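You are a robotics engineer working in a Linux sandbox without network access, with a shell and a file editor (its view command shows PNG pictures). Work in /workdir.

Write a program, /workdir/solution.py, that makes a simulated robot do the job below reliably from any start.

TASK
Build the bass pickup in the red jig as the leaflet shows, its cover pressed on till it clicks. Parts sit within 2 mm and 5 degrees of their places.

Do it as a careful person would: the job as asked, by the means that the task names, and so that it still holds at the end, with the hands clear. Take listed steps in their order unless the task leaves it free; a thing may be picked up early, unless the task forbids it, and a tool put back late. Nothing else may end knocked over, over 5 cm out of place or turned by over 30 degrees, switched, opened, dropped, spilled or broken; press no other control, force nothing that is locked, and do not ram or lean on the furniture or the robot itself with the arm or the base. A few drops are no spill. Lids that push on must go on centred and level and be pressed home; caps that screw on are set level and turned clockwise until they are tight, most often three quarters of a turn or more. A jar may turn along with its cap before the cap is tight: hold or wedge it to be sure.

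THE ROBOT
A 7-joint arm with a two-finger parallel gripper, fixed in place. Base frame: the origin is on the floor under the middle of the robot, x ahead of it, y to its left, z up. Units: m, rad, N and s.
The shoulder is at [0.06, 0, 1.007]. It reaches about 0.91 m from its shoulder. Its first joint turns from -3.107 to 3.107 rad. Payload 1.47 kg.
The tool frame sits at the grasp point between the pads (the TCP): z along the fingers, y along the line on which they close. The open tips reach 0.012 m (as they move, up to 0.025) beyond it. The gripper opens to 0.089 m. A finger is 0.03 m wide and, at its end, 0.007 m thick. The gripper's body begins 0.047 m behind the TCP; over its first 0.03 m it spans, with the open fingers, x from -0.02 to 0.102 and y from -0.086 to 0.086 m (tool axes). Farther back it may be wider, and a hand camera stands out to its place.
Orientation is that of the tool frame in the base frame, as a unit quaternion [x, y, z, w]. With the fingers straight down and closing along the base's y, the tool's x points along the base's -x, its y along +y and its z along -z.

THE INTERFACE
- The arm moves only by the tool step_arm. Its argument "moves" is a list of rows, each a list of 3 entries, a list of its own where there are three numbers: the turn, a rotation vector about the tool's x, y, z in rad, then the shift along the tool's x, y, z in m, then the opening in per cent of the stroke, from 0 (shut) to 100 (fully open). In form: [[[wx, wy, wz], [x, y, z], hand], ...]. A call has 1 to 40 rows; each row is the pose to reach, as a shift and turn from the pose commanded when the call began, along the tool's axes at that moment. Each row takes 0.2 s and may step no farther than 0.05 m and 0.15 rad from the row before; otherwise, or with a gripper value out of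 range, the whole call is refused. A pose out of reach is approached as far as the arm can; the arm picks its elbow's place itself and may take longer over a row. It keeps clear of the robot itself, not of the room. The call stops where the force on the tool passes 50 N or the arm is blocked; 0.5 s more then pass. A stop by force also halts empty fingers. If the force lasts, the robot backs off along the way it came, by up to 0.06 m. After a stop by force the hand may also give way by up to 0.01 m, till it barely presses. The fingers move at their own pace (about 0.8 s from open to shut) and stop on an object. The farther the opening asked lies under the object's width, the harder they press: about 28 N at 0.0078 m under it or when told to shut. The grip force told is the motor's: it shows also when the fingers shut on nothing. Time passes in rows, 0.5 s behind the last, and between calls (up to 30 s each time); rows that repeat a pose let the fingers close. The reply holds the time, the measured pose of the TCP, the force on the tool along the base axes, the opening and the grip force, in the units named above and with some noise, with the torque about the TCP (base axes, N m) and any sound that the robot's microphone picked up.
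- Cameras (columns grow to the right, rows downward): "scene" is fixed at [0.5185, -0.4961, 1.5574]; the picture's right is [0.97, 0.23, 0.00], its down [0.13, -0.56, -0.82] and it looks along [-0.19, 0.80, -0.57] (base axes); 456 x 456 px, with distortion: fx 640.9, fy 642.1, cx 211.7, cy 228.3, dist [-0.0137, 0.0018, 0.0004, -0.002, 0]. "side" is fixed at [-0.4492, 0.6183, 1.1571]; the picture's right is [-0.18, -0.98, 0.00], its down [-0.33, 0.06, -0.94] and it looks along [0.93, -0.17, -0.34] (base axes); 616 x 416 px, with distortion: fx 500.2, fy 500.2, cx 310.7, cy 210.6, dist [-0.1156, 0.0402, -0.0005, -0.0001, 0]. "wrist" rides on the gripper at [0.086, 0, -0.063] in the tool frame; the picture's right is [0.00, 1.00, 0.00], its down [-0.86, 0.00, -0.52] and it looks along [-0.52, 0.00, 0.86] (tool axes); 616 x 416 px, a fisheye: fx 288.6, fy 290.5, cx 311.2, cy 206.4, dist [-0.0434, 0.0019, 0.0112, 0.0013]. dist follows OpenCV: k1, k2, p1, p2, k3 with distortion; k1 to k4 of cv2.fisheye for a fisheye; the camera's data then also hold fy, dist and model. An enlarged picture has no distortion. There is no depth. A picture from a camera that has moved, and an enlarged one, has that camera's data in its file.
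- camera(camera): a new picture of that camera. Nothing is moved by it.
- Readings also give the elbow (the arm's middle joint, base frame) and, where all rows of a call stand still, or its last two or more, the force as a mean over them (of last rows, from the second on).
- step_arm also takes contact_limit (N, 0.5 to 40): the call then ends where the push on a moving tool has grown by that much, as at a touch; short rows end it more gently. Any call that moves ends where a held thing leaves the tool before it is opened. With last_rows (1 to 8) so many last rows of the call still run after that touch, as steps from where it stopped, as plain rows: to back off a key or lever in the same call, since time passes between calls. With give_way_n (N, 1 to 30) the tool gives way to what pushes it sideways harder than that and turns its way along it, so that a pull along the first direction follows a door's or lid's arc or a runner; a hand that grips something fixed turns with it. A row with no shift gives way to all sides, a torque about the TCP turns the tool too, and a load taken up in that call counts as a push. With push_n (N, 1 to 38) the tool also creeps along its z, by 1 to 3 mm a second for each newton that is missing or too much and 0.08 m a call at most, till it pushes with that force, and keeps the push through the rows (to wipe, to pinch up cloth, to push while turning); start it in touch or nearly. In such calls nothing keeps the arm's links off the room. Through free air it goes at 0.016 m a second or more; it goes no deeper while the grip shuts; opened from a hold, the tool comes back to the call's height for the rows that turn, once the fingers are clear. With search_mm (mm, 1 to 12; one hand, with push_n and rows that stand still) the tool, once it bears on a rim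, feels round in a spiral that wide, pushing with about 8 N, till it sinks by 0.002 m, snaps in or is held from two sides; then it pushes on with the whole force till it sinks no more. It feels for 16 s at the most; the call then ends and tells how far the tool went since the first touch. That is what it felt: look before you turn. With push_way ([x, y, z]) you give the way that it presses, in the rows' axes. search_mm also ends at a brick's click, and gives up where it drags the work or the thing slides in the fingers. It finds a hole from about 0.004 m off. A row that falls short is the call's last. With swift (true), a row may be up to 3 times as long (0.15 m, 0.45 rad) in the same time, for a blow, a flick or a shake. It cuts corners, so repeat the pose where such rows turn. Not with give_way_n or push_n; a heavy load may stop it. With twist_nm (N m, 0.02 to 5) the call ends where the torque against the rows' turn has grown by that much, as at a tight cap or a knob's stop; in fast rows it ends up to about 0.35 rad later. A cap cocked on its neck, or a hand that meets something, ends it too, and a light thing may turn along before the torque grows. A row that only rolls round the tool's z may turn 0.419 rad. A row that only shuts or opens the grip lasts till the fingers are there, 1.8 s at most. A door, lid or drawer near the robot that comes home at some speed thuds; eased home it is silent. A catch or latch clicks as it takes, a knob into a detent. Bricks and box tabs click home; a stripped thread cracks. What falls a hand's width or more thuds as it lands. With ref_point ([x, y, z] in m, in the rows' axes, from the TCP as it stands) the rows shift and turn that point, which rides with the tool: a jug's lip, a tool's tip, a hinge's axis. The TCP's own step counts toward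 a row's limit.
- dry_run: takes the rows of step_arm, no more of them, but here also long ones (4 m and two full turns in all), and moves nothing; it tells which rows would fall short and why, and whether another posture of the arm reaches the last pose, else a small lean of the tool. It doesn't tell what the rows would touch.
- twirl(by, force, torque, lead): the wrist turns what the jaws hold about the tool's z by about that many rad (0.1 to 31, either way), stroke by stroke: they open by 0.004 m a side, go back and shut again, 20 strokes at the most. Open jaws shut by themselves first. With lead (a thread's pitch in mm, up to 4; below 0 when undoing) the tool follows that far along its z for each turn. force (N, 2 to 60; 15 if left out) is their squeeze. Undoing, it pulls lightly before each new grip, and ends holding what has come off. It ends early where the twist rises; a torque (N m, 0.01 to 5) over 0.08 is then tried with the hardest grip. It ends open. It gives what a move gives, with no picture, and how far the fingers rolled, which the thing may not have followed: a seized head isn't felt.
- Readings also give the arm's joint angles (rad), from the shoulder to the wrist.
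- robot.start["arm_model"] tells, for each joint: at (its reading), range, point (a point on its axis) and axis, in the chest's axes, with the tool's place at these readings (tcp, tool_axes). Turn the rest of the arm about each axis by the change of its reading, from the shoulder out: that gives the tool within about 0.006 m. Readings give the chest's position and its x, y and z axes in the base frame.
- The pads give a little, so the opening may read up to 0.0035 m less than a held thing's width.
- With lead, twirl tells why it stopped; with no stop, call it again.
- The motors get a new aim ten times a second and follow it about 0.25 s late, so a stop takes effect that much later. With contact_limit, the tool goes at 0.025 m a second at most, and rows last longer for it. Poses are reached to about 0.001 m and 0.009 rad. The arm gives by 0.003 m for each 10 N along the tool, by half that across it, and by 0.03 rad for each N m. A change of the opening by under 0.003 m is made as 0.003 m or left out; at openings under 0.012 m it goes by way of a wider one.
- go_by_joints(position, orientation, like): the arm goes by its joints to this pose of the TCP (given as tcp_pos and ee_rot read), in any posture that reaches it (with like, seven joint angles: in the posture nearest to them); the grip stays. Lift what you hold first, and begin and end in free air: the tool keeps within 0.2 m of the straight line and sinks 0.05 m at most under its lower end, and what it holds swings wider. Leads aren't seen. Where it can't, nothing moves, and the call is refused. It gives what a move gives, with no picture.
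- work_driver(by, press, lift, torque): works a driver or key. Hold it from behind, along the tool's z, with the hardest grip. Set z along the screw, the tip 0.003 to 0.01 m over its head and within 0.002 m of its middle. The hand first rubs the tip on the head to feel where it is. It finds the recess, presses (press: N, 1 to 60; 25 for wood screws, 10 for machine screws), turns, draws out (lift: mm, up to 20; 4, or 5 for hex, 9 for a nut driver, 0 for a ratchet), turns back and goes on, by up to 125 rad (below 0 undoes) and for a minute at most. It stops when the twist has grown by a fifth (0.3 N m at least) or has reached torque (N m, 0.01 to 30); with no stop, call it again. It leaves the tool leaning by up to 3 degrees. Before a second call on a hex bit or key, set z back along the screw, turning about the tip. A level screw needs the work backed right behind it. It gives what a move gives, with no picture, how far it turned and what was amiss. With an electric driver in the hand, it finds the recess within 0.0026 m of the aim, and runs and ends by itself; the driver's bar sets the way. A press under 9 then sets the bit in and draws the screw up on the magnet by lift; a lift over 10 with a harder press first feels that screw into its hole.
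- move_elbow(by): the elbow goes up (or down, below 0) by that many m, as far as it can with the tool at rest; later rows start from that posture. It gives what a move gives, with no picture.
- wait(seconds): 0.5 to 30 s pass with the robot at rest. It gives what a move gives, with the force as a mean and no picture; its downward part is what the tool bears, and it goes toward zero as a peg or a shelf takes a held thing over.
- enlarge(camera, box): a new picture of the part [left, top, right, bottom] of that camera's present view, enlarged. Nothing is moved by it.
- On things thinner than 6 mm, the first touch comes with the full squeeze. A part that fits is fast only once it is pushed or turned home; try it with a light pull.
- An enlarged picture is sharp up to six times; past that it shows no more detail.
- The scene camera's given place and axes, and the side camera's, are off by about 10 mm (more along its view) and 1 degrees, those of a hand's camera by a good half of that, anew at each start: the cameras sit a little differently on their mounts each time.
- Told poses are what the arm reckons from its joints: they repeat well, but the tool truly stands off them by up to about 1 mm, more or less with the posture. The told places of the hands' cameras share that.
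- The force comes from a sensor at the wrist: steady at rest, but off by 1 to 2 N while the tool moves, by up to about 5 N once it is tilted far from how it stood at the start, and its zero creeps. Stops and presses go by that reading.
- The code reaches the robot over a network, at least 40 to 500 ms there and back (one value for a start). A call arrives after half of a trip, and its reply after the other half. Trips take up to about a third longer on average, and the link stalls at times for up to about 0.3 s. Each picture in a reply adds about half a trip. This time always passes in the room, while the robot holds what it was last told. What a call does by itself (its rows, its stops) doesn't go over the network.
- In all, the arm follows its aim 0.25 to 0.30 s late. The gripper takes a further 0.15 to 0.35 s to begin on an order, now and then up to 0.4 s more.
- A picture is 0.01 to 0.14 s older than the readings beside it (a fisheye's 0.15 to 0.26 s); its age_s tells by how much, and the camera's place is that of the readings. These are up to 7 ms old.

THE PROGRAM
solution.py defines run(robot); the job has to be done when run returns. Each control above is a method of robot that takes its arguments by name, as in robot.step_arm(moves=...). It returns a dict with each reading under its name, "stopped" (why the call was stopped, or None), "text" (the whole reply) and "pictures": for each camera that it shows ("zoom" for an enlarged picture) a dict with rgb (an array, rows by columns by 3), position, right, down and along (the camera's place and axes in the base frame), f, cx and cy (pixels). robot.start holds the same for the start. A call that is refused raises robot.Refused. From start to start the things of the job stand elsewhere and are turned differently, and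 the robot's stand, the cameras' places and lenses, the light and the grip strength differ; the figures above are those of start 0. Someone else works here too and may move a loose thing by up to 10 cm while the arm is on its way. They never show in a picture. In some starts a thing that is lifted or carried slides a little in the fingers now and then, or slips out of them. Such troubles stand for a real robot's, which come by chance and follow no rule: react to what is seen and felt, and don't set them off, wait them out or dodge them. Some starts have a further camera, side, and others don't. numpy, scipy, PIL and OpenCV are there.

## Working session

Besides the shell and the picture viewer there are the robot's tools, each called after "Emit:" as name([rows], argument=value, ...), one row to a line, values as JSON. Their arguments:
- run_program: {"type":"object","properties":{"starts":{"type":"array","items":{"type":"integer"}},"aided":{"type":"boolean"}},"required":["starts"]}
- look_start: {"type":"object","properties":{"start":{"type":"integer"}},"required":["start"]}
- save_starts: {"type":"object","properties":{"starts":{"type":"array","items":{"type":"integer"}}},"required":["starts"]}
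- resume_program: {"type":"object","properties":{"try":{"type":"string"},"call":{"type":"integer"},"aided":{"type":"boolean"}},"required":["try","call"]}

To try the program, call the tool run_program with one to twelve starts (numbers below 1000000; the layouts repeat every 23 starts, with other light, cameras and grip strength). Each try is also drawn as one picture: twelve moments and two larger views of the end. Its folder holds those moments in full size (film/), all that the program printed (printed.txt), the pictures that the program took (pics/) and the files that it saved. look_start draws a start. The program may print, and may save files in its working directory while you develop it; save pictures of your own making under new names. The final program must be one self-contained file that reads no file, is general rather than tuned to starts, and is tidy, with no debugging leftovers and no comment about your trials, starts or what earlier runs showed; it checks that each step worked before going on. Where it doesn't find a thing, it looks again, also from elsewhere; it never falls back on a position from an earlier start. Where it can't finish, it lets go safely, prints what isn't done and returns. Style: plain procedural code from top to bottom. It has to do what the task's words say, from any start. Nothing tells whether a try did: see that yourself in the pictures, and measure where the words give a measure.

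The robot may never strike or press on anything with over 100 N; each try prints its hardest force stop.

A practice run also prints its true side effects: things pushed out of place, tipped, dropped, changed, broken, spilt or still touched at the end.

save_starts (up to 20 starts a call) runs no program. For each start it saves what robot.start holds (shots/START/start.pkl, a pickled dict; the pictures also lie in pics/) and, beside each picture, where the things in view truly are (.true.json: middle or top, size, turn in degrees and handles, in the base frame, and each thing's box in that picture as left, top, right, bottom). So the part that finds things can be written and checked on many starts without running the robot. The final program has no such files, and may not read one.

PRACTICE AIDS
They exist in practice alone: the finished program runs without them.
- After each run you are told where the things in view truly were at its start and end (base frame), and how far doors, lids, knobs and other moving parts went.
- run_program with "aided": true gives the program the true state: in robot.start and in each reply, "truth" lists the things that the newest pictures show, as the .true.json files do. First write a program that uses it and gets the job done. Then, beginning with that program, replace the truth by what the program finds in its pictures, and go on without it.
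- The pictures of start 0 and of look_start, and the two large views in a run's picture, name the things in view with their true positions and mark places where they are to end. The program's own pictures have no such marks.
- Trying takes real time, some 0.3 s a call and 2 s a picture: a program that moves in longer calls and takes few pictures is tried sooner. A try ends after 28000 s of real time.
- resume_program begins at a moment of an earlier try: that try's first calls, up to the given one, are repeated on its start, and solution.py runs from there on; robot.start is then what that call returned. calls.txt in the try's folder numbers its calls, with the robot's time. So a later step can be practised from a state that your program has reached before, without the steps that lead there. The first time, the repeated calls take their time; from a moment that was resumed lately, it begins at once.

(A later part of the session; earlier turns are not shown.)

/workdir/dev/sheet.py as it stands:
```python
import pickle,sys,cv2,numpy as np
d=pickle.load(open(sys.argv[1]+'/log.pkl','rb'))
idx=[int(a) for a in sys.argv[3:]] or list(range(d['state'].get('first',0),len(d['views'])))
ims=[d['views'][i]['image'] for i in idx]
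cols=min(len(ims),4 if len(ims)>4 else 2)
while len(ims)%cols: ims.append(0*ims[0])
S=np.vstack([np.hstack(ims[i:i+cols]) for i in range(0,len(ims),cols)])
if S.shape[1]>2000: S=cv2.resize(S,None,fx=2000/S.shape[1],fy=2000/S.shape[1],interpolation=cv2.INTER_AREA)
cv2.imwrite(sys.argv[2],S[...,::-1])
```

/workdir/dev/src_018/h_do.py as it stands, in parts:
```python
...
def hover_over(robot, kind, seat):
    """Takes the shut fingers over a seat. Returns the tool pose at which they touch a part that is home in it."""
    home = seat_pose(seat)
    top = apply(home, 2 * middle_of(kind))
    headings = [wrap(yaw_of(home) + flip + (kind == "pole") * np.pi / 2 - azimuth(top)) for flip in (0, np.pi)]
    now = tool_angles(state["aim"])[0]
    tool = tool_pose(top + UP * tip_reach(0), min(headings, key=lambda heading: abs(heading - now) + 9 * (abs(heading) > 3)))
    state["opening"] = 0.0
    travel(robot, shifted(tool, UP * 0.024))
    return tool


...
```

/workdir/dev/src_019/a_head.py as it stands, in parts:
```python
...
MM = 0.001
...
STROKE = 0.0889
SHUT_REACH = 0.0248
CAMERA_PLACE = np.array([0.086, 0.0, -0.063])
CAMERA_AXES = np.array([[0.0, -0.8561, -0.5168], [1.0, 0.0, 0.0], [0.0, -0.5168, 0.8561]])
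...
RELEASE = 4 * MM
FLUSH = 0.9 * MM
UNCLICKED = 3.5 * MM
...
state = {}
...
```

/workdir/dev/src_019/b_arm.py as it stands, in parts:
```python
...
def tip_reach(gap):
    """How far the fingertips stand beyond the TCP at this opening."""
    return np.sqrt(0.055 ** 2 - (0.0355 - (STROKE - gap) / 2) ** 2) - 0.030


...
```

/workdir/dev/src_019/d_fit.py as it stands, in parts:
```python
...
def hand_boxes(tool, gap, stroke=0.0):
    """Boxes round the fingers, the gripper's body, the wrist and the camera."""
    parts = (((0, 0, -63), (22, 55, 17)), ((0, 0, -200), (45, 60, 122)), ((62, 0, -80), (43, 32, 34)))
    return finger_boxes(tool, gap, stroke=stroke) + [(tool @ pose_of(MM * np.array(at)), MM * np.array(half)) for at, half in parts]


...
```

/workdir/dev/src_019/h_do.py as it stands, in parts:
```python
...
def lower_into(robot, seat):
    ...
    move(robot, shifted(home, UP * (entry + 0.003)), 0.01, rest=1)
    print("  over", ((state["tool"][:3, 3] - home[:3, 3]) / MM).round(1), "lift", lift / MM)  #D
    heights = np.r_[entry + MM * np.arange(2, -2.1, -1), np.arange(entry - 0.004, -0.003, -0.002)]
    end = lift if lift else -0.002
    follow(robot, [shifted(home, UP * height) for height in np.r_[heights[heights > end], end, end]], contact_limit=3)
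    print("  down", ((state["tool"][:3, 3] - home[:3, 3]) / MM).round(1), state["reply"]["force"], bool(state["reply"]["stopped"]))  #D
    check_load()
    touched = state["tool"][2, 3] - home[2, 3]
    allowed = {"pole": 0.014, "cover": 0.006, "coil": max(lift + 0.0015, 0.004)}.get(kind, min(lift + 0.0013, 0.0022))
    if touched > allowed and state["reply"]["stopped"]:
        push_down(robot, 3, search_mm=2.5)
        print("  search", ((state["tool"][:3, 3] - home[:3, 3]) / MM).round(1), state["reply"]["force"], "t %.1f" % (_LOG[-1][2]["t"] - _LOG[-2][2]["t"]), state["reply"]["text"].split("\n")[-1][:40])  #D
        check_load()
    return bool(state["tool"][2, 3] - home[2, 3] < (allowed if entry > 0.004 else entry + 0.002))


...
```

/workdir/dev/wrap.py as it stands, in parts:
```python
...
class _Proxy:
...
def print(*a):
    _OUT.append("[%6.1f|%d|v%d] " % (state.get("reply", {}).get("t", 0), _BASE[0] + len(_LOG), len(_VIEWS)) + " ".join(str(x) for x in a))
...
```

View /tmp/s.png

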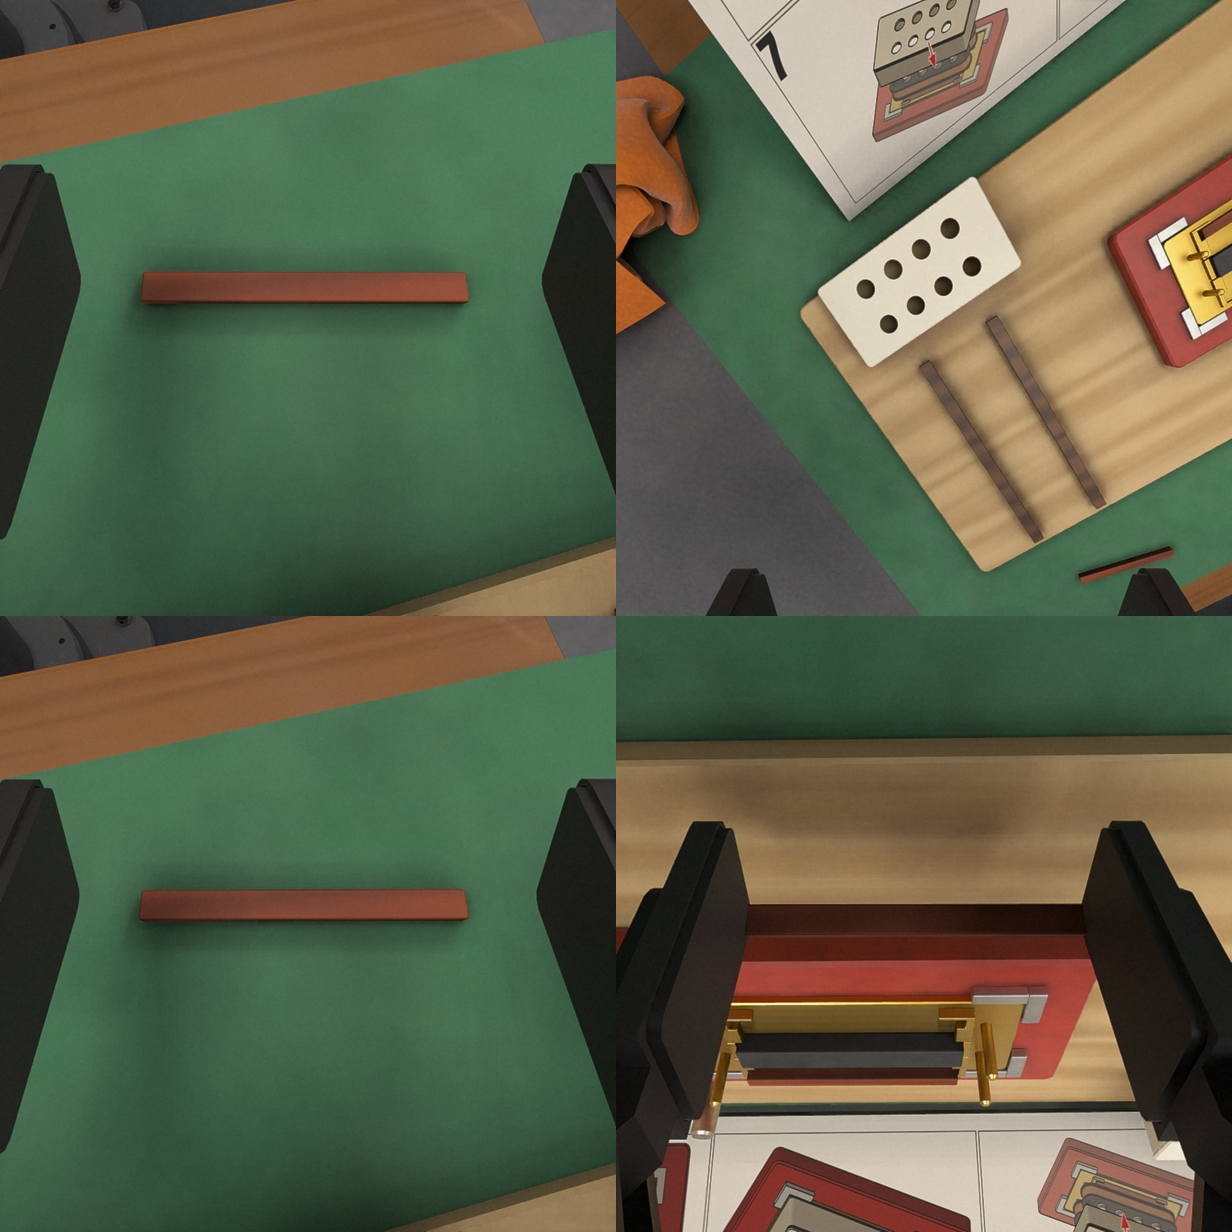

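```bash
cd /workdir && python3 - <<'E'
def sub(path, old, new, n=1):
    s=open(path).read(); assert s.count(old)==n,(path,old,s.count(old)); open(path,'w').write(s.replace(old,new))
sub('src/a_head.py','SHUT_REACH = 0.0248\n','')
sub('src/e_jig.py','SHUT_REACH','tip_reach(0)',2)
sub('src/a_head.py','FLUSH = 0.9 * MM','FLUSH = 1.2 * MM')
sub('src/d_fit.py','((0, 0, -200), (45, 60, 122))','((-4, 0, -200), (49, 60, 122))')
sub('src/h_do.py','max(lift + 0.0015, 0.004)','max(lift + 0.002, 0.004)')
E
cat > dev/drop.py <<'E'

# ---- practice only: lets held parts fall on the way, to exercise the recovery
_RNG = np.random.default_rng()
_DROPS = {}
_RATE = {"baseplate": 0.25, "magnet": 0.3, "spacer": 0.2, "coil": 0.35, "pole": 0.2, "cover": 0.5}
_plain_getattr = _Proxy.__getattr__
def _dropping(self, name):
    call = _plain_getattr(self, name)
    if name != "step_arm": return call
    def step(**kw):
        held = state.get("held")
        if held and len(kw) == 1 and len(kw["moves"]) >= 8 and kw["moves"][0][2] == 0 and _DROPS.get(held["kind"], 0) < (3 if held["kind"] == "pole" else 1) and _RNG.random() < _RATE[held["kind"]]:
            _DROPS[held["kind"]] = _DROPS.get(held["kind"], 0) + 1
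            k = int(_RNG.integers(2, len(kw["moves"]) - 2))
            wide = min(100, 100 * (max(state["gap"], 0.006) + 0.008) / STROKE)
            rows = [[m[0], m[1], wide if i >= k else 0] for i, m in enumerate(kw["moves"][:k + 3])]
            print("INJECT drop", held["kind"], "row", k, "of", len(kw["moves"]))
            call(moves=rows)
            reply = dict(call(moves=[[[0, 0, 0], [0, 0, -0.04], wide]] * 2 + [[[0, 0, 0], [0, 0, -0.04], 0]] * 4))
            reply["stopped"] = "the held thing left the tool"
            return reply
        return call(**kw)
    return step
_Proxy.__getattr__ = _dropping
E
EXTRA=dev/drop.py bash dev/build.sh dev
```

```text
1685 solution.py
```

Emit:
run_program(starts=[128,129,130,131,132,134,136,137])

```text
start 128: the program ran to its end; ended at 1124 s after 502 calls; force stops 0; side effects: none; picture: runs/020_start128/film.png
truly, at the start (base frame, m): brass baseplate middle [0.103, 0.538, 0.763], turned -34.0 degrees; bar magnet middle [0.115, 0.656, 0.751], turned -138.0 degrees; wooden spacer middle [0.176, 0.589, 0.758], turned -44.0 degrees; wound coil middle [0.358, 0.16, 0.746], turned -33.0 degrees; wooden spacer middle [0.207, 0.646, 0.758], turned -45.0 degrees; wound coil middle [0.489, 0.378, 0.754], turned -5.0 degrees; steel pole piece middle [0.489, 0.491, 0.745], turned -46.0 degrees; steel pole piece middle [0.307, 0.322, 0.751], turned 98.0 degrees; steel pole piece middle [0.529, 0.272, 0.751], turned -26.0 degrees; steel pole piece middle [0.447, 0.147, 0.751], turned -27.0 degrees; steel pole piece middle [0.412, 0.457, 0.759], turned 1.0 degrees; steel pole piece middle [0.293, 0.379, 0.759], turned -114.0 degrees; steel pole piece middle [0.485, 0.264, 0.751], turned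 -6.0 degrees; steel pole piece middle [0.306, 0.231, 0.751], turned 94.0 degrees; white pickup cover middle [0.242, 0.68, 0.759], turned -45.0 degrees; red pickup jig middle [0.308, 0.491, 0.755], turned -45.0 degrees
truly, at the end (base frame, m): brass baseplate middle [0.308, 0.492, 0.768], turned -45.0 degrees; bar magnet middle [0.308, 0.493, 0.765], turned 135.0 degrees; wooden spacer middle [0.295, 0.479, 0.765], turned -45.0 degrees; wound coil middle [0.317, 0.501, 0.775], turned -45.0 degrees; wooden spacer middle [0.322, 0.507, 0.765], turned -45.0 degrees; wound coil middle [0.3, 0.485, 0.775], turned -45.0 degrees; steel pole piece middle [0.32, 0.464, 0.773], turned -23.0 degrees; steel pole piece middle [0.323, 0.494, 0.773], turned 178.0 degrees; steel pole piece middle [0.337, 0.481, 0.773], turned -30.0 degrees; steel pole piece middle [0.307, 0.478, 0.773], turned -32.0 degrees; steel pole piece middle [0.293, 0.491, 0.773], turned -27.0 degrees; steel pole piece middle [0.296, 0.521, 0.773], turned -156.0 degrees; steel pole piece middle [0.28, 0.505, 0.773], turned -61.0 degrees; steel pole piece middle [0.31, 0.507, 0.773], turned 86.0 degrees; white pickup cover middle [0.308, 0.492, 0.773], turned -45.0 degrees; red pickup jig middle [0.308, 0.492, 0.755], turned -45.0 degrees
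[1121.3|500|v160] The pickup is built and its cover is pressed home.

start 129: the program ran to its end; ended at 1085 s after 520 calls; force stops 0; side effects: none; picture: runs/020_start129/film.png
truly, at the start (base frame, m): brass baseplate middle [0.461, 0.498, 0.762], turned -35.0 degrees; bar magnet middle [0.572, 0.46, 0.758], turned -90.0 degrees; wooden spacer middle [0.541, 0.46, 0.758], turned -90.0 degrees; wound coil middle [0.587, 0.105, 0.754], turned -90.0 degrees; wooden spacer middle [0.603, 0.46, 0.758], turned -90.0 degrees; wound coil middle [0.645, 0.105, 0.754], turned -90.0 degrees; steel pole piece middle [0.481, 0.198, 0.759], turned 69.0 degrees; steel pole piece middle [0.562, 0.184, 0.759], turned -154.0 degrees; steel pole piece middle [0.466, -0.062, 0.751], turned -174.0 degrees; steel pole piece middle [0.555, 0.046, 0.759], turned 125.0 degrees; steel pole piece middle [0.662, 0.244, 0.759], turned -74.0 degrees; steel pole piece middle [0.441, 0.171, 0.751], turned -120.0 degrees; steel pole piece middle [0.568, -0.02, 0.751], turned -155.0 degrees; steel pole piece middle [0.669, 0.018, 0.751], turned 101.0 degrees; white pickup cover middle [0.656, 0.443, 0.759], turned 84.0 degrees; red pickup jig middle [0.565, 0.28, 0.755], turned -90.0 degrees
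truly, at the end (base frame, m): brass baseplate middle [0.566, 0.281, 0.768], turned -90.0 degrees; bar magnet middle [0.567, 0.281, 0.765], turned -90.0 degrees; wooden spacer middle [0.547, 0.281, 0.765], turned -90.0 degrees; wound coil middle [0.578, 0.281, 0.775], turned -90.0 degrees; wooden spacer middle [0.586, 0.281, 0.765], turned -90.0 degrees; wound coil middle [0.555, 0.281, 0.775], turned -90.0 degrees; steel pole piece middle [0.555, 0.253, 0.773], turned 15.0 degrees; steel pole piece middle [0.555, 0.272, 0.773], turned 167.0 degrees; steel pole piece middle [0.578, 0.29, 0.773], turned 161.0 degrees; steel pole piece middle [0.578, 0.271, 0.773], turned 103.0 degrees; steel pole piece middle [0.578, 0.253, 0.773], turned -105.0 degrees; steel pole piece middle [0.555, 0.29, 0.773], turned -31.0 degrees; steel pole piece middle [0.555, 0.309, 0.773], turned -161.0 degrees; steel pole piece middle [0.578, 0.309, 0.773], turned 76.0 degrees; white pickup cover middle [0.566, 0.281, 0.773], turned 90.0 degrees; red pickup jig middle [0.566, 0.281, 0.755], turned -90.0 degrees
[1082.3|518|v153] The pickup is built and its cover is pressed home.

start 130: the program ran to its end; ended at 730 s after 333 calls; force stops 0; side effects: none; picture: runs/020_start130/film.png
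truly, at the start (base frame, m): brass baseplate middle [0.071, 0.557, 0.761], turned 102.0 degrees; bar magnet middle [0.15, 0.659, 0.758], turned -45.0 degrees; wooden spacer middle [0.128, 0.637, 0.758], turned -45.0 degrees; wound coil middle [0.472, 0.345, 0.751], turned -115.0 degrees; wooden spacer middle [0.304, 0.642, 0.751], turned 126.0 degrees; wound coil middle [0.284, 0.27, 0.746], turned 85.0 degrees; steel pole piece middle [0.408, 0.551, 0.759], turned 132.0 degrees; steel pole piece middle [0.26, 0.41, 0.759], turned 114.0 degrees; steel pole piece middle [0.505, 0.463, 0.751], turned 79.0 degrees; steel pole piece middle [0.408, 0.366, 0.759], turned -119.0 degrees; steel pole piece middle [0.368, 0.474, 0.759], turned 166.0 degrees; steel pole piece middle [0.375, 0.397, 0.759], turned -174.0 degrees; steel pole piece middle [0.452, 0.248, 0.751], turned 91.0 degrees; steel pole piece middle [0.543, 0.426, 0.751], turned 34.0 degrees; white pickup cover middle [0.206, 0.716, 0.759], turned -45.0 degrees; red pickup jig middle [0.272, 0.527, 0.755], turned -45.0 degrees
truly, at the end (base frame, m): brass baseplate middle [0.273, 0.528, 0.768], turned 135.0 degrees; bar magnet middle [0.272, 0.529, 0.765], turned -45.0 degrees; wooden spacer middle [0.286, 0.542, 0.765], turned -45.0 degrees; wound coil middle [0.264, 0.521, 0.775], turned -45.0 degrees; wooden spacer middle [0.259, 0.515, 0.765], turned 135.0 degrees; wound coil middle [0.281, 0.537, 0.775], turned 135.0 degrees; steel pole piece middle [0.258, 0.527, 0.773], turned 121.0 degrees; steel pole piece middle [0.26, 0.557, 0.773], turned 147.0 degrees; steel pole piece middle [0.284, 0.5, 0.773], turned 60.0 degrees; steel pole piece middle [0.244, 0.54, 0.773], turned -150.0 degrees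; steel pole piece middle [0.301, 0.516, 0.773], turned 142.0 degrees; steel pole piece middle [0.287, 0.53, 0.773], turned 151.0 degrees; steel pole piece middle [0.271, 0.514, 0.773], turned 77.0 degrees; steel pole piece middle [0.274, 0.544, 0.773], turned 25.0 degrees; white pickup cover middle [0.273, 0.528, 0.773], turned -45.0 degrees; red pickup jig middle [0.272, 0.528, 0.755], turned -45.0 degrees
[ 727.3|331|v102] The pickup is built and its cover is pressed home.

start 131: the program ran to its end; ended at 2217 s after 886 calls; force stops 0; side effects: none; picture: runs/020_start131/film.png
truly, at the start (base frame, m): brass baseplate middle [-0.016, 0.683, 0.763], turned 108.0 degrees; bar magnet middle [0.079, 0.73, 0.758], turned -45.0 degrees; wooden spacer middle [0.057, 0.708, 0.758], turned -45.0 degrees; wound coil middle [0.341, 0.489, 0.754], turned -45.0 degrees; wooden spacer middle [0.101, 0.752, 0.758], turned -45.0 degrees; wound coil middle [0.439, 0.459, 0.752], turned 31.0 degrees; steel pole piece middle [0.317, 0.553, 0.759], turned -40.0 degrees; steel pole piece middle [0.276, 0.535, 0.759], turned 49.0 degrees; steel pole piece middle [0.312, 0.446, 0.759], turned -129.0 degrees; steel pole piece middle [0.428, 0.532, 0.759], turned -160.0 degrees; steel pole piece middle [0.371, 0.542, 0.759], turned -158.0 degrees; steel pole piece middle [0.344, 0.614, 0.759], turned 67.0 degrees; steel pole piece middle [0.41, 0.502, 0.759], turned -59.0 degrees; steel pole piece middle [0.371, 0.411, 0.759], turned -17.0 degrees; white pickup cover middle [0.136, 0.786, 0.759], turned -45.0 degrees; red pickup jig middle [0.202, 0.598, 0.755], turned -45.0 degrees
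truly, at the end (base frame, m): brass baseplate middle [0.203, 0.598, 0.768], turned 135.0 degrees; bar magnet middle [0.203, 0.598, 0.765], turned -45.0 degrees; wooden spacer middle [0.217, 0.612, 0.765], turned -45.0 degrees; wound coil middle [0.195, 0.589, 0.775], turned 135.0 degrees; wooden spacer middle [0.189, 0.584, 0.765], turned -45.0 degrees; wound coil middle [0.211, 0.606, 0.775], turned 135.0 degrees; steel pole piece middle [0.215, 0.569, 0.773], turned -164.0 degrees; steel pole piece middle [0.218, 0.599, 0.773], turned 122.0 degrees; steel pole piece middle [0.191, 0.626, 0.773], turned -151.0 degrees; steel pole piece middle [0.175, 0.61, 0.773], turned 178.0 degrees; steel pole piece middle [0.188, 0.596, 0.773], turned 83.0 degrees; steel pole piece middle [0.202, 0.583, 0.773], turned -133.0 degrees; steel pole piece middle [0.231, 0.586, 0.773], turned -90.0 degrees; steel pole piece middle [0.204, 0.613, 0.773], turned -59.0 degrees; white pickup cover middle [0.203, 0.598, 0.773], turned -45.0 degrees; red pickup jig middle [0.203, 0.597, 0.755], turned -45.0 degrees
[2213.2|884|v291] The pickup is built and its cover is pressed home.

start 132: the program ran to its end; ended at 700 s after 343 calls; force stops 0; side effects: none; picture: runs/020_start132/film.png
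truly, at the start (base frame, m): brass baseplate middle [0.469, 0.503, 0.761], turned -83.0 degrees; bar magnet middle [0.572, 0.46, 0.758], turned -90.0 degrees; wooden spacer middle [0.541, 0.46, 0.758], turned -90.0 degrees; wound coil middle [0.614, 0.028, 0.754], turned -153.0 degrees; wooden spacer middle [0.603, 0.46, 0.758], turned -90.0 degrees; wound coil middle [0.388, -0.053, 0.746], turned -27.0 degrees; steel pole piece middle [0.533, 0.176, 0.759], turned -172.0 degrees; steel pole piece middle [0.485, 0.187, 0.759], turned -19.0 degrees; steel pole piece middle [0.544, 0.063, 0.759], turned 65.0 degrees; steel pole piece middle [0.405, 0.054, 0.751], turned 17.0 degrees; steel pole piece middle [0.484, 0.215, 0.759], turned 55.0 degrees; steel pole piece middle [0.62, 0.139, 0.759], turned 61.0 degrees; steel pole piece middle [0.41, 0.014, 0.751], turned -128.0 degrees; steel pole piece middle [0.679, 0.082, 0.759], turned 172.0 degrees; white pickup cover middle [0.652, 0.46, 0.759], turned -90.0 degrees; short valve middle [0.667, -0.259, 0.786], turned -90.0 degrees
truly, at the end (base frame, m): brass baseplate middle [0.566, 0.281, 0.768], turned -90.0 degrees; bar magnet middle [0.567, 0.281, 0.765], turned -90.0 degrees; wooden spacer middle [0.586, 0.281, 0.765], turned -90.0 degrees; wound coil middle [0.578, 0.281, 0.775], turned -90.0 degrees; wooden spacer middle [0.547, 0.281, 0.765], turned -90.0 degrees; wound coil middle [0.555, 0.281, 0.775], turned 90.0 degrees; steel pole piece middle [0.555, 0.253, 0.773], turned 135.0 degrees; steel pole piece middle [0.555, 0.31, 0.773], turned -11.0 degrees; steel pole piece middle [0.578, 0.291, 0.773], turned 42.0 degrees; steel pole piece middle [0.578, 0.272, 0.773], turned -18.0 degrees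; steel pole piece middle [0.555, 0.291, 0.773], turned 33.0 degrees; steel pole piece middle [0.578, 0.253, 0.773], turned 34.0 degrees; steel pole piece middle [0.578, 0.31, 0.773], turned -165.0 degrees; steel pole piece middle [0.555, 0.272, 0.773], turned 142.0 degrees; white pickup cover middle [0.566, 0.281, 0.773], turned -90.0 degrees; red pickup jig middle [0.566, 0.281, 0.755], turned -90.0 degrees
[ 697.2|341|v108] The pickup is built and its cover is pressed home.

start 134: the program ran to its end; ended at 771 s after 356 calls; force stops 0; side effects: none; picture: runs/020_start134/film.png
truly, at the start (base frame, m): brass baseplate middle [0.396, 0.401, 0.759], turned 83.0 degrees; bar magnet middle [0.522, 0.36, 0.758], turned -90.0 degrees; wooden spacer middle [0.491, 0.36, 0.758], turned -90.0 degrees; wound coil middle [0.523, -0.011, 0.754], turned 66.0 degrees; wooden spacer middle [0.463, 0.433, 0.751], turned -105.0 degrees; wound coil middle [0.388, -0.105, 0.746], turned 179.0 degrees; steel pole piece middle [0.448, 0.095, 0.759], turned 109.0 degrees; steel pole piece middle [0.418, 0.093, 0.759], turned -43.0 degrees; steel pole piece middle [0.31, -0.078, 0.751], turned -31.0 degrees; steel pole piece middle [0.578, -0.025, 0.759], turned 52.0 degrees; steel pole piece middle [0.586, 0.113, 0.759], turned -90.0 degrees; steel pole piece middle [0.625, 0.109, 0.759], turned -115.0 degrees; steel pole piece middle [0.617, -0.046, 0.759], turned 116.0 degrees; steel pole piece middle [0.572, -0.062, 0.759], turned 160.0 degrees; white pickup cover middle [0.603, 0.437, 0.758], turned 99.0 degrees; red pickup jig middle [0.515, 0.18, 0.755], turned -90.0 degrees
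truly, at the end (base frame, m): brass baseplate middle [0.516, 0.181, 0.768], turned 90.0 degrees; bar magnet middle [0.516, 0.181, 0.765], turned -90.0 degrees; wooden spacer middle [0.536, 0.181, 0.765], turned -90.0 degrees; wound coil middle [0.505, 0.181, 0.775], turned 90.0 degrees; wooden spacer middle [0.496, 0.181, 0.765], turned -90.0 degrees; wound coil middle [0.528, 0.181, 0.775], turned -90.0 degrees; steel pole piece middle [0.527, 0.19, 0.773], turned 105.0 degrees; steel pole piece middle [0.504, 0.171, 0.773], turned -75.0 degrees; steel pole piece middle [0.528, 0.172, 0.773], turned -33.0 degrees; steel pole piece middle [0.528, 0.153, 0.773], turned 51.0 degrees; steel pole piece middle [0.505, 0.152, 0.773], turned -118.0 degrees; steel pole piece middle [0.505, 0.21, 0.773], turned -135.0 degrees; steel pole piece middle [0.528, 0.21, 0.773], turned 108.0 degrees; steel pole piece middle [0.505, 0.191, 0.773], turned 102.0 degrees; white pickup cover middle [0.516, 0.181, 0.773], turned 90.0 degrees; red pickup jig middle [0.516, 0.18, 0.755], turned -90.0 degrees
[ 767.4|354|v98] The pickup is built and its cover is pressed home.

start 136: the program ran to its end; ended at 830 s after 401 calls; force stops 0; side effects: none; picture: runs/020_start136/film.png
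truly, at the start (base frame, m): brass baseplate middle [0.111, 0.58, 0.76], turned -158.0 degrees; bar magnet middle [0.221, 0.659, 0.758], turned -45.0 degrees; wooden spacer middle [0.152, 0.701, 0.75], turned 73.0 degrees; wound coil middle [0.5, 0.395, 0.754], turned -160.0 degrees; wooden spacer middle [0.243, 0.681, 0.758], turned -45.0 degrees; wound coil middle [0.634, 0.313, 0.746], turned -8.0 degrees; steel pole piece middle [0.439, 0.531, 0.759], turned 57.0 degrees; steel pole piece middle [0.491, 0.473, 0.759], turned -123.0 degrees; steel pole piece middle [0.543, 0.34, 0.751], turned -20.0 degrees; steel pole piece middle [0.41, 0.253, 0.751], turned 14.0 degrees; steel pole piece middle [0.383, 0.66, 0.751], turned 57.0 degrees; steel pole piece middle [0.429, 0.429, 0.759], turned -50.0 degrees; steel pole piece middle [0.59, 0.377, 0.751], turned -1.0 degrees; steel pole piece middle [0.374, 0.281, 0.751], turned 170.0 degrees; white pickup cover middle [0.277, 0.716, 0.759], turned -45.0 degrees; red pickup jig middle [0.343, 0.527, 0.755], turned -45.0 degrees
truly, at the end (base frame, m): brass baseplate middle [0.343, 0.528, 0.768], turned 135.0 degrees; bar magnet middle [0.343, 0.529, 0.765], turned -45.0 degrees; wooden spacer middle [0.33, 0.514, 0.765], turned 135.0 degrees; wound coil middle [0.335, 0.52, 0.775], turned 135.0 degrees; wooden spacer middle [0.357, 0.543, 0.765], turned -45.0 degrees; wound coil middle [0.352, 0.537, 0.775], turned -45.0 degrees; steel pole piece middle [0.315, 0.54, 0.773], turned 34.0 degrees; steel pole piece middle [0.329, 0.527, 0.773], turned -150.0 degrees; steel pole piece middle [0.342, 0.514, 0.773], turned -22.0 degrees; steel pole piece middle [0.345, 0.543, 0.773], turned 0.0 degrees; steel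 pole piece middle [0.331, 0.557, 0.773], turned 91.0 degrees; steel pole piece middle [0.358, 0.53, 0.773], turned -90.0 degrees; steel pole piece middle [0.372, 0.517, 0.773], turned -56.0 degrees; steel pole piece middle [0.356, 0.5, 0.773], turned 104.0 degrees; white pickup cover middle [0.343, 0.528, 0.773], turned -45.0 degrees; red pickup jig middle [0.343, 0.528, 0.755], turned -45.0 degrees
[ 827.6|399|v125] The pickup is built and its cover is pressed home.

start 137: the program ran to its end; ended at 1304 s after 573 calls; force stops 0; side effects: none; picture: runs/020_start137/film.png
truly, at the start (base frame, m): brass baseplate middle [0.238, 0.438, 0.756], turned -48.0 degrees; bar magnet middle [0.362, 0.447, 0.758], turned -45.0 degrees; wooden spacer middle [0.278, 0.348, 0.75], turned 38.0 degrees; wound coil middle [0.688, 0.027, 0.746], turned 70.0 degrees; wooden spacer middle [0.579, 0.364, 0.751], turned 166.0 degrees; wound coil middle [0.665, 0.247, 0.754], turned -45.0 degrees; steel pole piece middle [0.519, 0.431, 0.759], turned -91.0 degrees; steel pole piece middle [0.614, 0.218, 0.759], turned 87.0 degrees; steel pole piece middle [0.744, 0.134, 0.751], turned 48.0 degrees; steel pole piece middle [0.602, 0.185, 0.759], turned -179.0 degrees; steel pole piece middle [0.56, 0.228, 0.759], turned -157.0 degrees; steel pole piece middle [0.524, 0.221, 0.759], turned -140.0 degrees; steel pole piece middle [0.65, 0.158, 0.759], turned -45.0 degrees; steel pole piece middle [0.538, 0.018, 0.751], turned 151.0 degrees; white pickup cover middle [0.371, 0.539, 0.759], turned 140.0 degrees; red pickup jig middle [0.484, 0.315, 0.755], turned -45.0 degrees
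truly, at the end (base frame, m): brass baseplate middle [0.484, 0.314, 0.768], turned -45.0 degrees; bar magnet middle [0.484, 0.314, 0.765], turned -45.0 degrees; wooden spacer middle [0.471, 0.3, 0.765], turned -45.0 degrees; wound coil middle [0.492, 0.322, 0.775], turned 135.0 degrees; wooden spacer middle [0.498, 0.328, 0.765], turned 135.0 degrees; wound coil middle [0.554, 0.282, 0.773], turned -56.0 degrees; steel pole piece middle [0.519, 0.431, 0.759], turned -91.0 degrees; steel pole piece middle [0.614, 0.218, 0.759], turned 87.0 degrees; steel pole piece middle [0.744, 0.134, 0.751], turned 48.0 degrees; steel pole piece middle [0.602, 0.185, 0.759], turned -179.0 degrees; steel pole piece middle [0.56, 0.228, 0.759], turned -157.0 degrees; steel pole piece middle [0.524, 0.221, 0.759], turned -140.0 degrees; steel pole piece middle [0.65, 0.158, 0.759], turned -45.0 degrees; steel pole piece middle [0.538, 0.018, 0.751], turned 151.0 degrees; white pickup cover middle [0.371, 0.539, 0.759], turned 140.0 degrees; orange cloth middle [0.396, 0.712, 0.759], its own corners [[0.375, 0.677, 0.741], [0.476, 0.661, 0.741], [0.375, 0.65, 0.76], [0.29, 0.82, 0.743]], 22% lying open
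[1297.1|571|v236] Stopped, as a coil could not be put in. Not done: coil, pole, cover, pressing the cover on.
```

```bash
cd /workdir && cp -r src dev/src_020 && python3 dev/sum.py -q '020_start137' | cut -c1-900
```

```text
## 020_start137
OK@24 inspected baseplate [-330.8 -31.8 -18.3] up [0.01 0 1] merit 0.67 off [-10.5 88.8 -7.5];
49/v19 baseplate [53.6 0 0 0 2.1 5.5] s0.75 cl-2.4 INJECT drop baseplate row 9 of 15; travel stopped chest axes: [[1.0, 0.0, 0.0], [0.0, 1.0, 0.0], [0.0, 0.0, 1.0]]; ! the baseplate is not in the fingers.; @53 JIG 0.66 [0.3 -0.1 0.3] 0.1 inspected baseplate [-85.4 -9.5 -0.7] up [-0.18 -0 0.98] merit 0.80 off [0.1 0 -0.2];
111/v37 spacer [5.6 0 0 0 4.3 5.5] s0.98 cl-0.1 L0.0 d2.6 S-0.2(17.8s) seat 0.99/0.72 0.2 0.7..1.7 T0.4 OK@124 inspected spacer [-169.9 -122.5 -10] up [0.18 0 0.98] merit 0.91 off [-0 -0 0.7];
159/v49 coil [22 0 0 0 4.6 5.5] s0.94 cl0.2 INJECT drop coil row 3 of 11; travel stopped chest axes: [[1.0, 0.0, 0.0], [0.0, 1.0, 0.0], [0.0, 0.0, 1.0]]; ! the coil is not in the fingers.; @163 ! the coil is not where it was expected.; @185 ! the coil is not where it was expected.; @214 ! the coil is not where it was expected.; @239 inspected coil [-326.9 113.2 -11.4] up [0.07 0.99 0.1] merit 0.36 off [11.2 11.4 -2.4];
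269/v98 coil [12.5 0 0 0 7 5.5] s0.41 cl-0.3 GAP0.0 ! the coil is not in the fingers.; @271 ! the coil is not where it was expected.; @295 inspected coil [-366.1 160.3 -4.8] up [0.03 0.95 0.31] merit 0.40 off [7.9 63.7 4.2];
324/v123 coil [12.5 0 0 0 7 5.5] s0.19 ! the coil is no longer where it was seen.; @324 ! the coil is not where it was expected.; @348 inspected coil [-362.2 159.6 -6] up [0.05 0.95 0.32] merit 0.45 off [12.6 62.7 3];
379/v148 coil [12.5 0 0 0 7 5.5] s0.20 ! the coil is no longer where it was seen.; @379 inspected coil [-113.6 -318.8 -2.4] up [-0 1 -0.01] merit 0.36 off [-67.8 -52 3.9];
406/v160 coil [12.5 0 -6 0 7 5.5] s0.30 ! the coil is no longer where it was seen.; @406 inspected coil [-364.4 160 -5.4] up [0.02 0.95 0.3] merit 0.39 off [8.9 62.3 3.6];
436/v174 coil [12.5 0 0 0 7 5.5] s0.20 ! the coil is no longer where it was seen.; @436 ! the coil is not where it was expected.; @460 inspected coil [-369.1 160.5 -5.4] up [0.02 0.94 0.34] merit 0.40 off [7.1 67 3.6];
489/v199 coil [12.5 0 0 0 7 5.5] s0.19 ! the coil is no longer where it was seen.; @489 inspected coil [-130.9 -339.5 -13.2] up [-0 -0 1] merit 0.36 off [-88.7 -53.2 -4.2];
516/v211 coil [22 0 -12 0 4.6 5.5] s0.07 ! the coil is no longer where it was seen.; @516 inspected coil [-329.8 114.1 -10.9] up [0 0.94 0.35] merit 0.39 off [0.8 5.3 -1.9];
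547/v225 coil [12.5 0 6 0 7 5.5] s0.40 ! the coil is no longer where it was seen.; @547 ! the coil is not where it was expected.; Stopped, as a coil could not be put in Not done: coil, pole, cover, pressing the cover on.; | 1304.0s real 2605 cpu 340 views 236
```

```bash
cd /workdir && grep -n "" runs/020_start137/dev.txt | grep -E "coil \[|Looking" | cut -c1-140 | head -30;  python3 dev/sheet.py runs/020_start137 /tmp/s.png 49 50 51 52 53 54 55 56 57 58 59 97
```

```text
5:[  61.2|40|v15]    coil [347.6 -59.7 -13. ] up 1.00 merit 0.97
6:[  61.2|40|v15]    coil [175.   80.1  -5.2] up 1.00 merit 0.94
23:[ 114.0|53|v19] Looking again, as the baseplate is not in the fingers.
28:[ 139.8|71|v27]    coil [347.4 -60.1 -12.7] up 1.00 merit 0.97
29:[ 139.8|71|v27]    coil [174.8  79.9  -5.6] up 1.00 merit 0.96
91:[ 335.2|147|v46] pick coil [22.   0.   0.   0.   7.   5.5] cost 0.2 floor 6.4 support 0.93 match 1.00 moved [ 0.   0.4 -0.1] [ 0.1 -0.1 -
103:[ 373.0|159|v49] pick coil [22.   0.   0.   0.   4.6  5.5] cost 1.7 floor 8.0 support 0.94 match 0.99 moved [-0.1  0.1  0.1] [0.1 0.1 0.
107:[ 383.8|163|v49] Looking again, as the coil is not in the fingers.
111:[ 403.5|179|v57]    coil [-319.5  107.6   -6.2] up -0.44 merit 0.60
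120:[ 428.8|185|v60] Looking again, as the coil is not where it was expected.
124:[ 468.9|208|v70]    coil [-326.6  107.3   -9. ] up 0.00 merit 0.57
133:[ 494.4|214|v73] Looking again, as the coil is not where it was expected.
137:[ 524.7|233|v81]    coil [-101.6 -233.8   -6.6] up -0.32 merit 0.37
146:[ 546.5|239|v84] Looking again, as the coil is not where it was expected.
150:[ 582.6|260|v94]    coil [-326.7   97.3   -9. ] up 0.00 merit 0.57
159:[ 609.0|266|v97] inspected coil [-326.9  113.2  -11.4] up [0.07 0.99 0.1 ] merit 0.36 off [11.2 11.4 -2.4]
160:[ 620.2|269|v98] pick coil [12.5  0.   0.   0.   7.   5.5] cost 25.1 floor 9.7 support 0.41 match 0.26 moved [-0.8  0.3  0. ] [-0.  -0. 
162:[ 625.7|271|v98] Looking again, as the coil is not in the fingers.
166:[ 648.6|289|v106]    coil [-102.4 -233.7   -6.3] up -0.31 merit 0.39
175:[ 674.5|295|v109] Looking again, as the coil is not where it was expected.
179:[ 711.0|316|v119]    coil [-326.6  109.7   -9. ] up 0.00 merit 0.57
188:[ 740.4|322|v122] inspected coil [-366.1  160.3   -4.8] up [0.03 0.95 0.31] merit 0.40 off [ 7.9 63.7  4.2]
189:[ 747.3|324|v123] pick coil [12.5  0.   0.   0.   7.   5.5] cost 25.2 floor 12.8 support 0.19 match 0.68 moved [-0.5 -0.1 -0. ] [-0.  -0
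190:[ 747.3|324|v123] Looking again, as the coil is no longer where it was seen.
194:[ 772.5|342|v131]    coil [-319.7  106.7   -6.2] up -0.44 merit 0.61
203:[ 795.2|348|v134] Looking again, as the coil is not where it was expected.
207:[ 832.9|371|v144]    coil [-326.7  106.4   -9. ] up 0.00 merit 0.55
216:[ 863.6|377|v147] inspected coil [-362.2  159.6   -6. ] up [0.05 0.95 0.32] merit 0.45 off [12.6 62.7  3. ]
217:[ 871.3|379|v148] pick coil [12.5  0.   0.   0.   7.   5.5] cost 25.2 floor 10.9 support 0.20 match 0.73 moved [-0.3  0.1  0. ] [ 0.  -0
218:[ 871.3|379|v148] Looking again, as the coil is no longer where it was seen.
```

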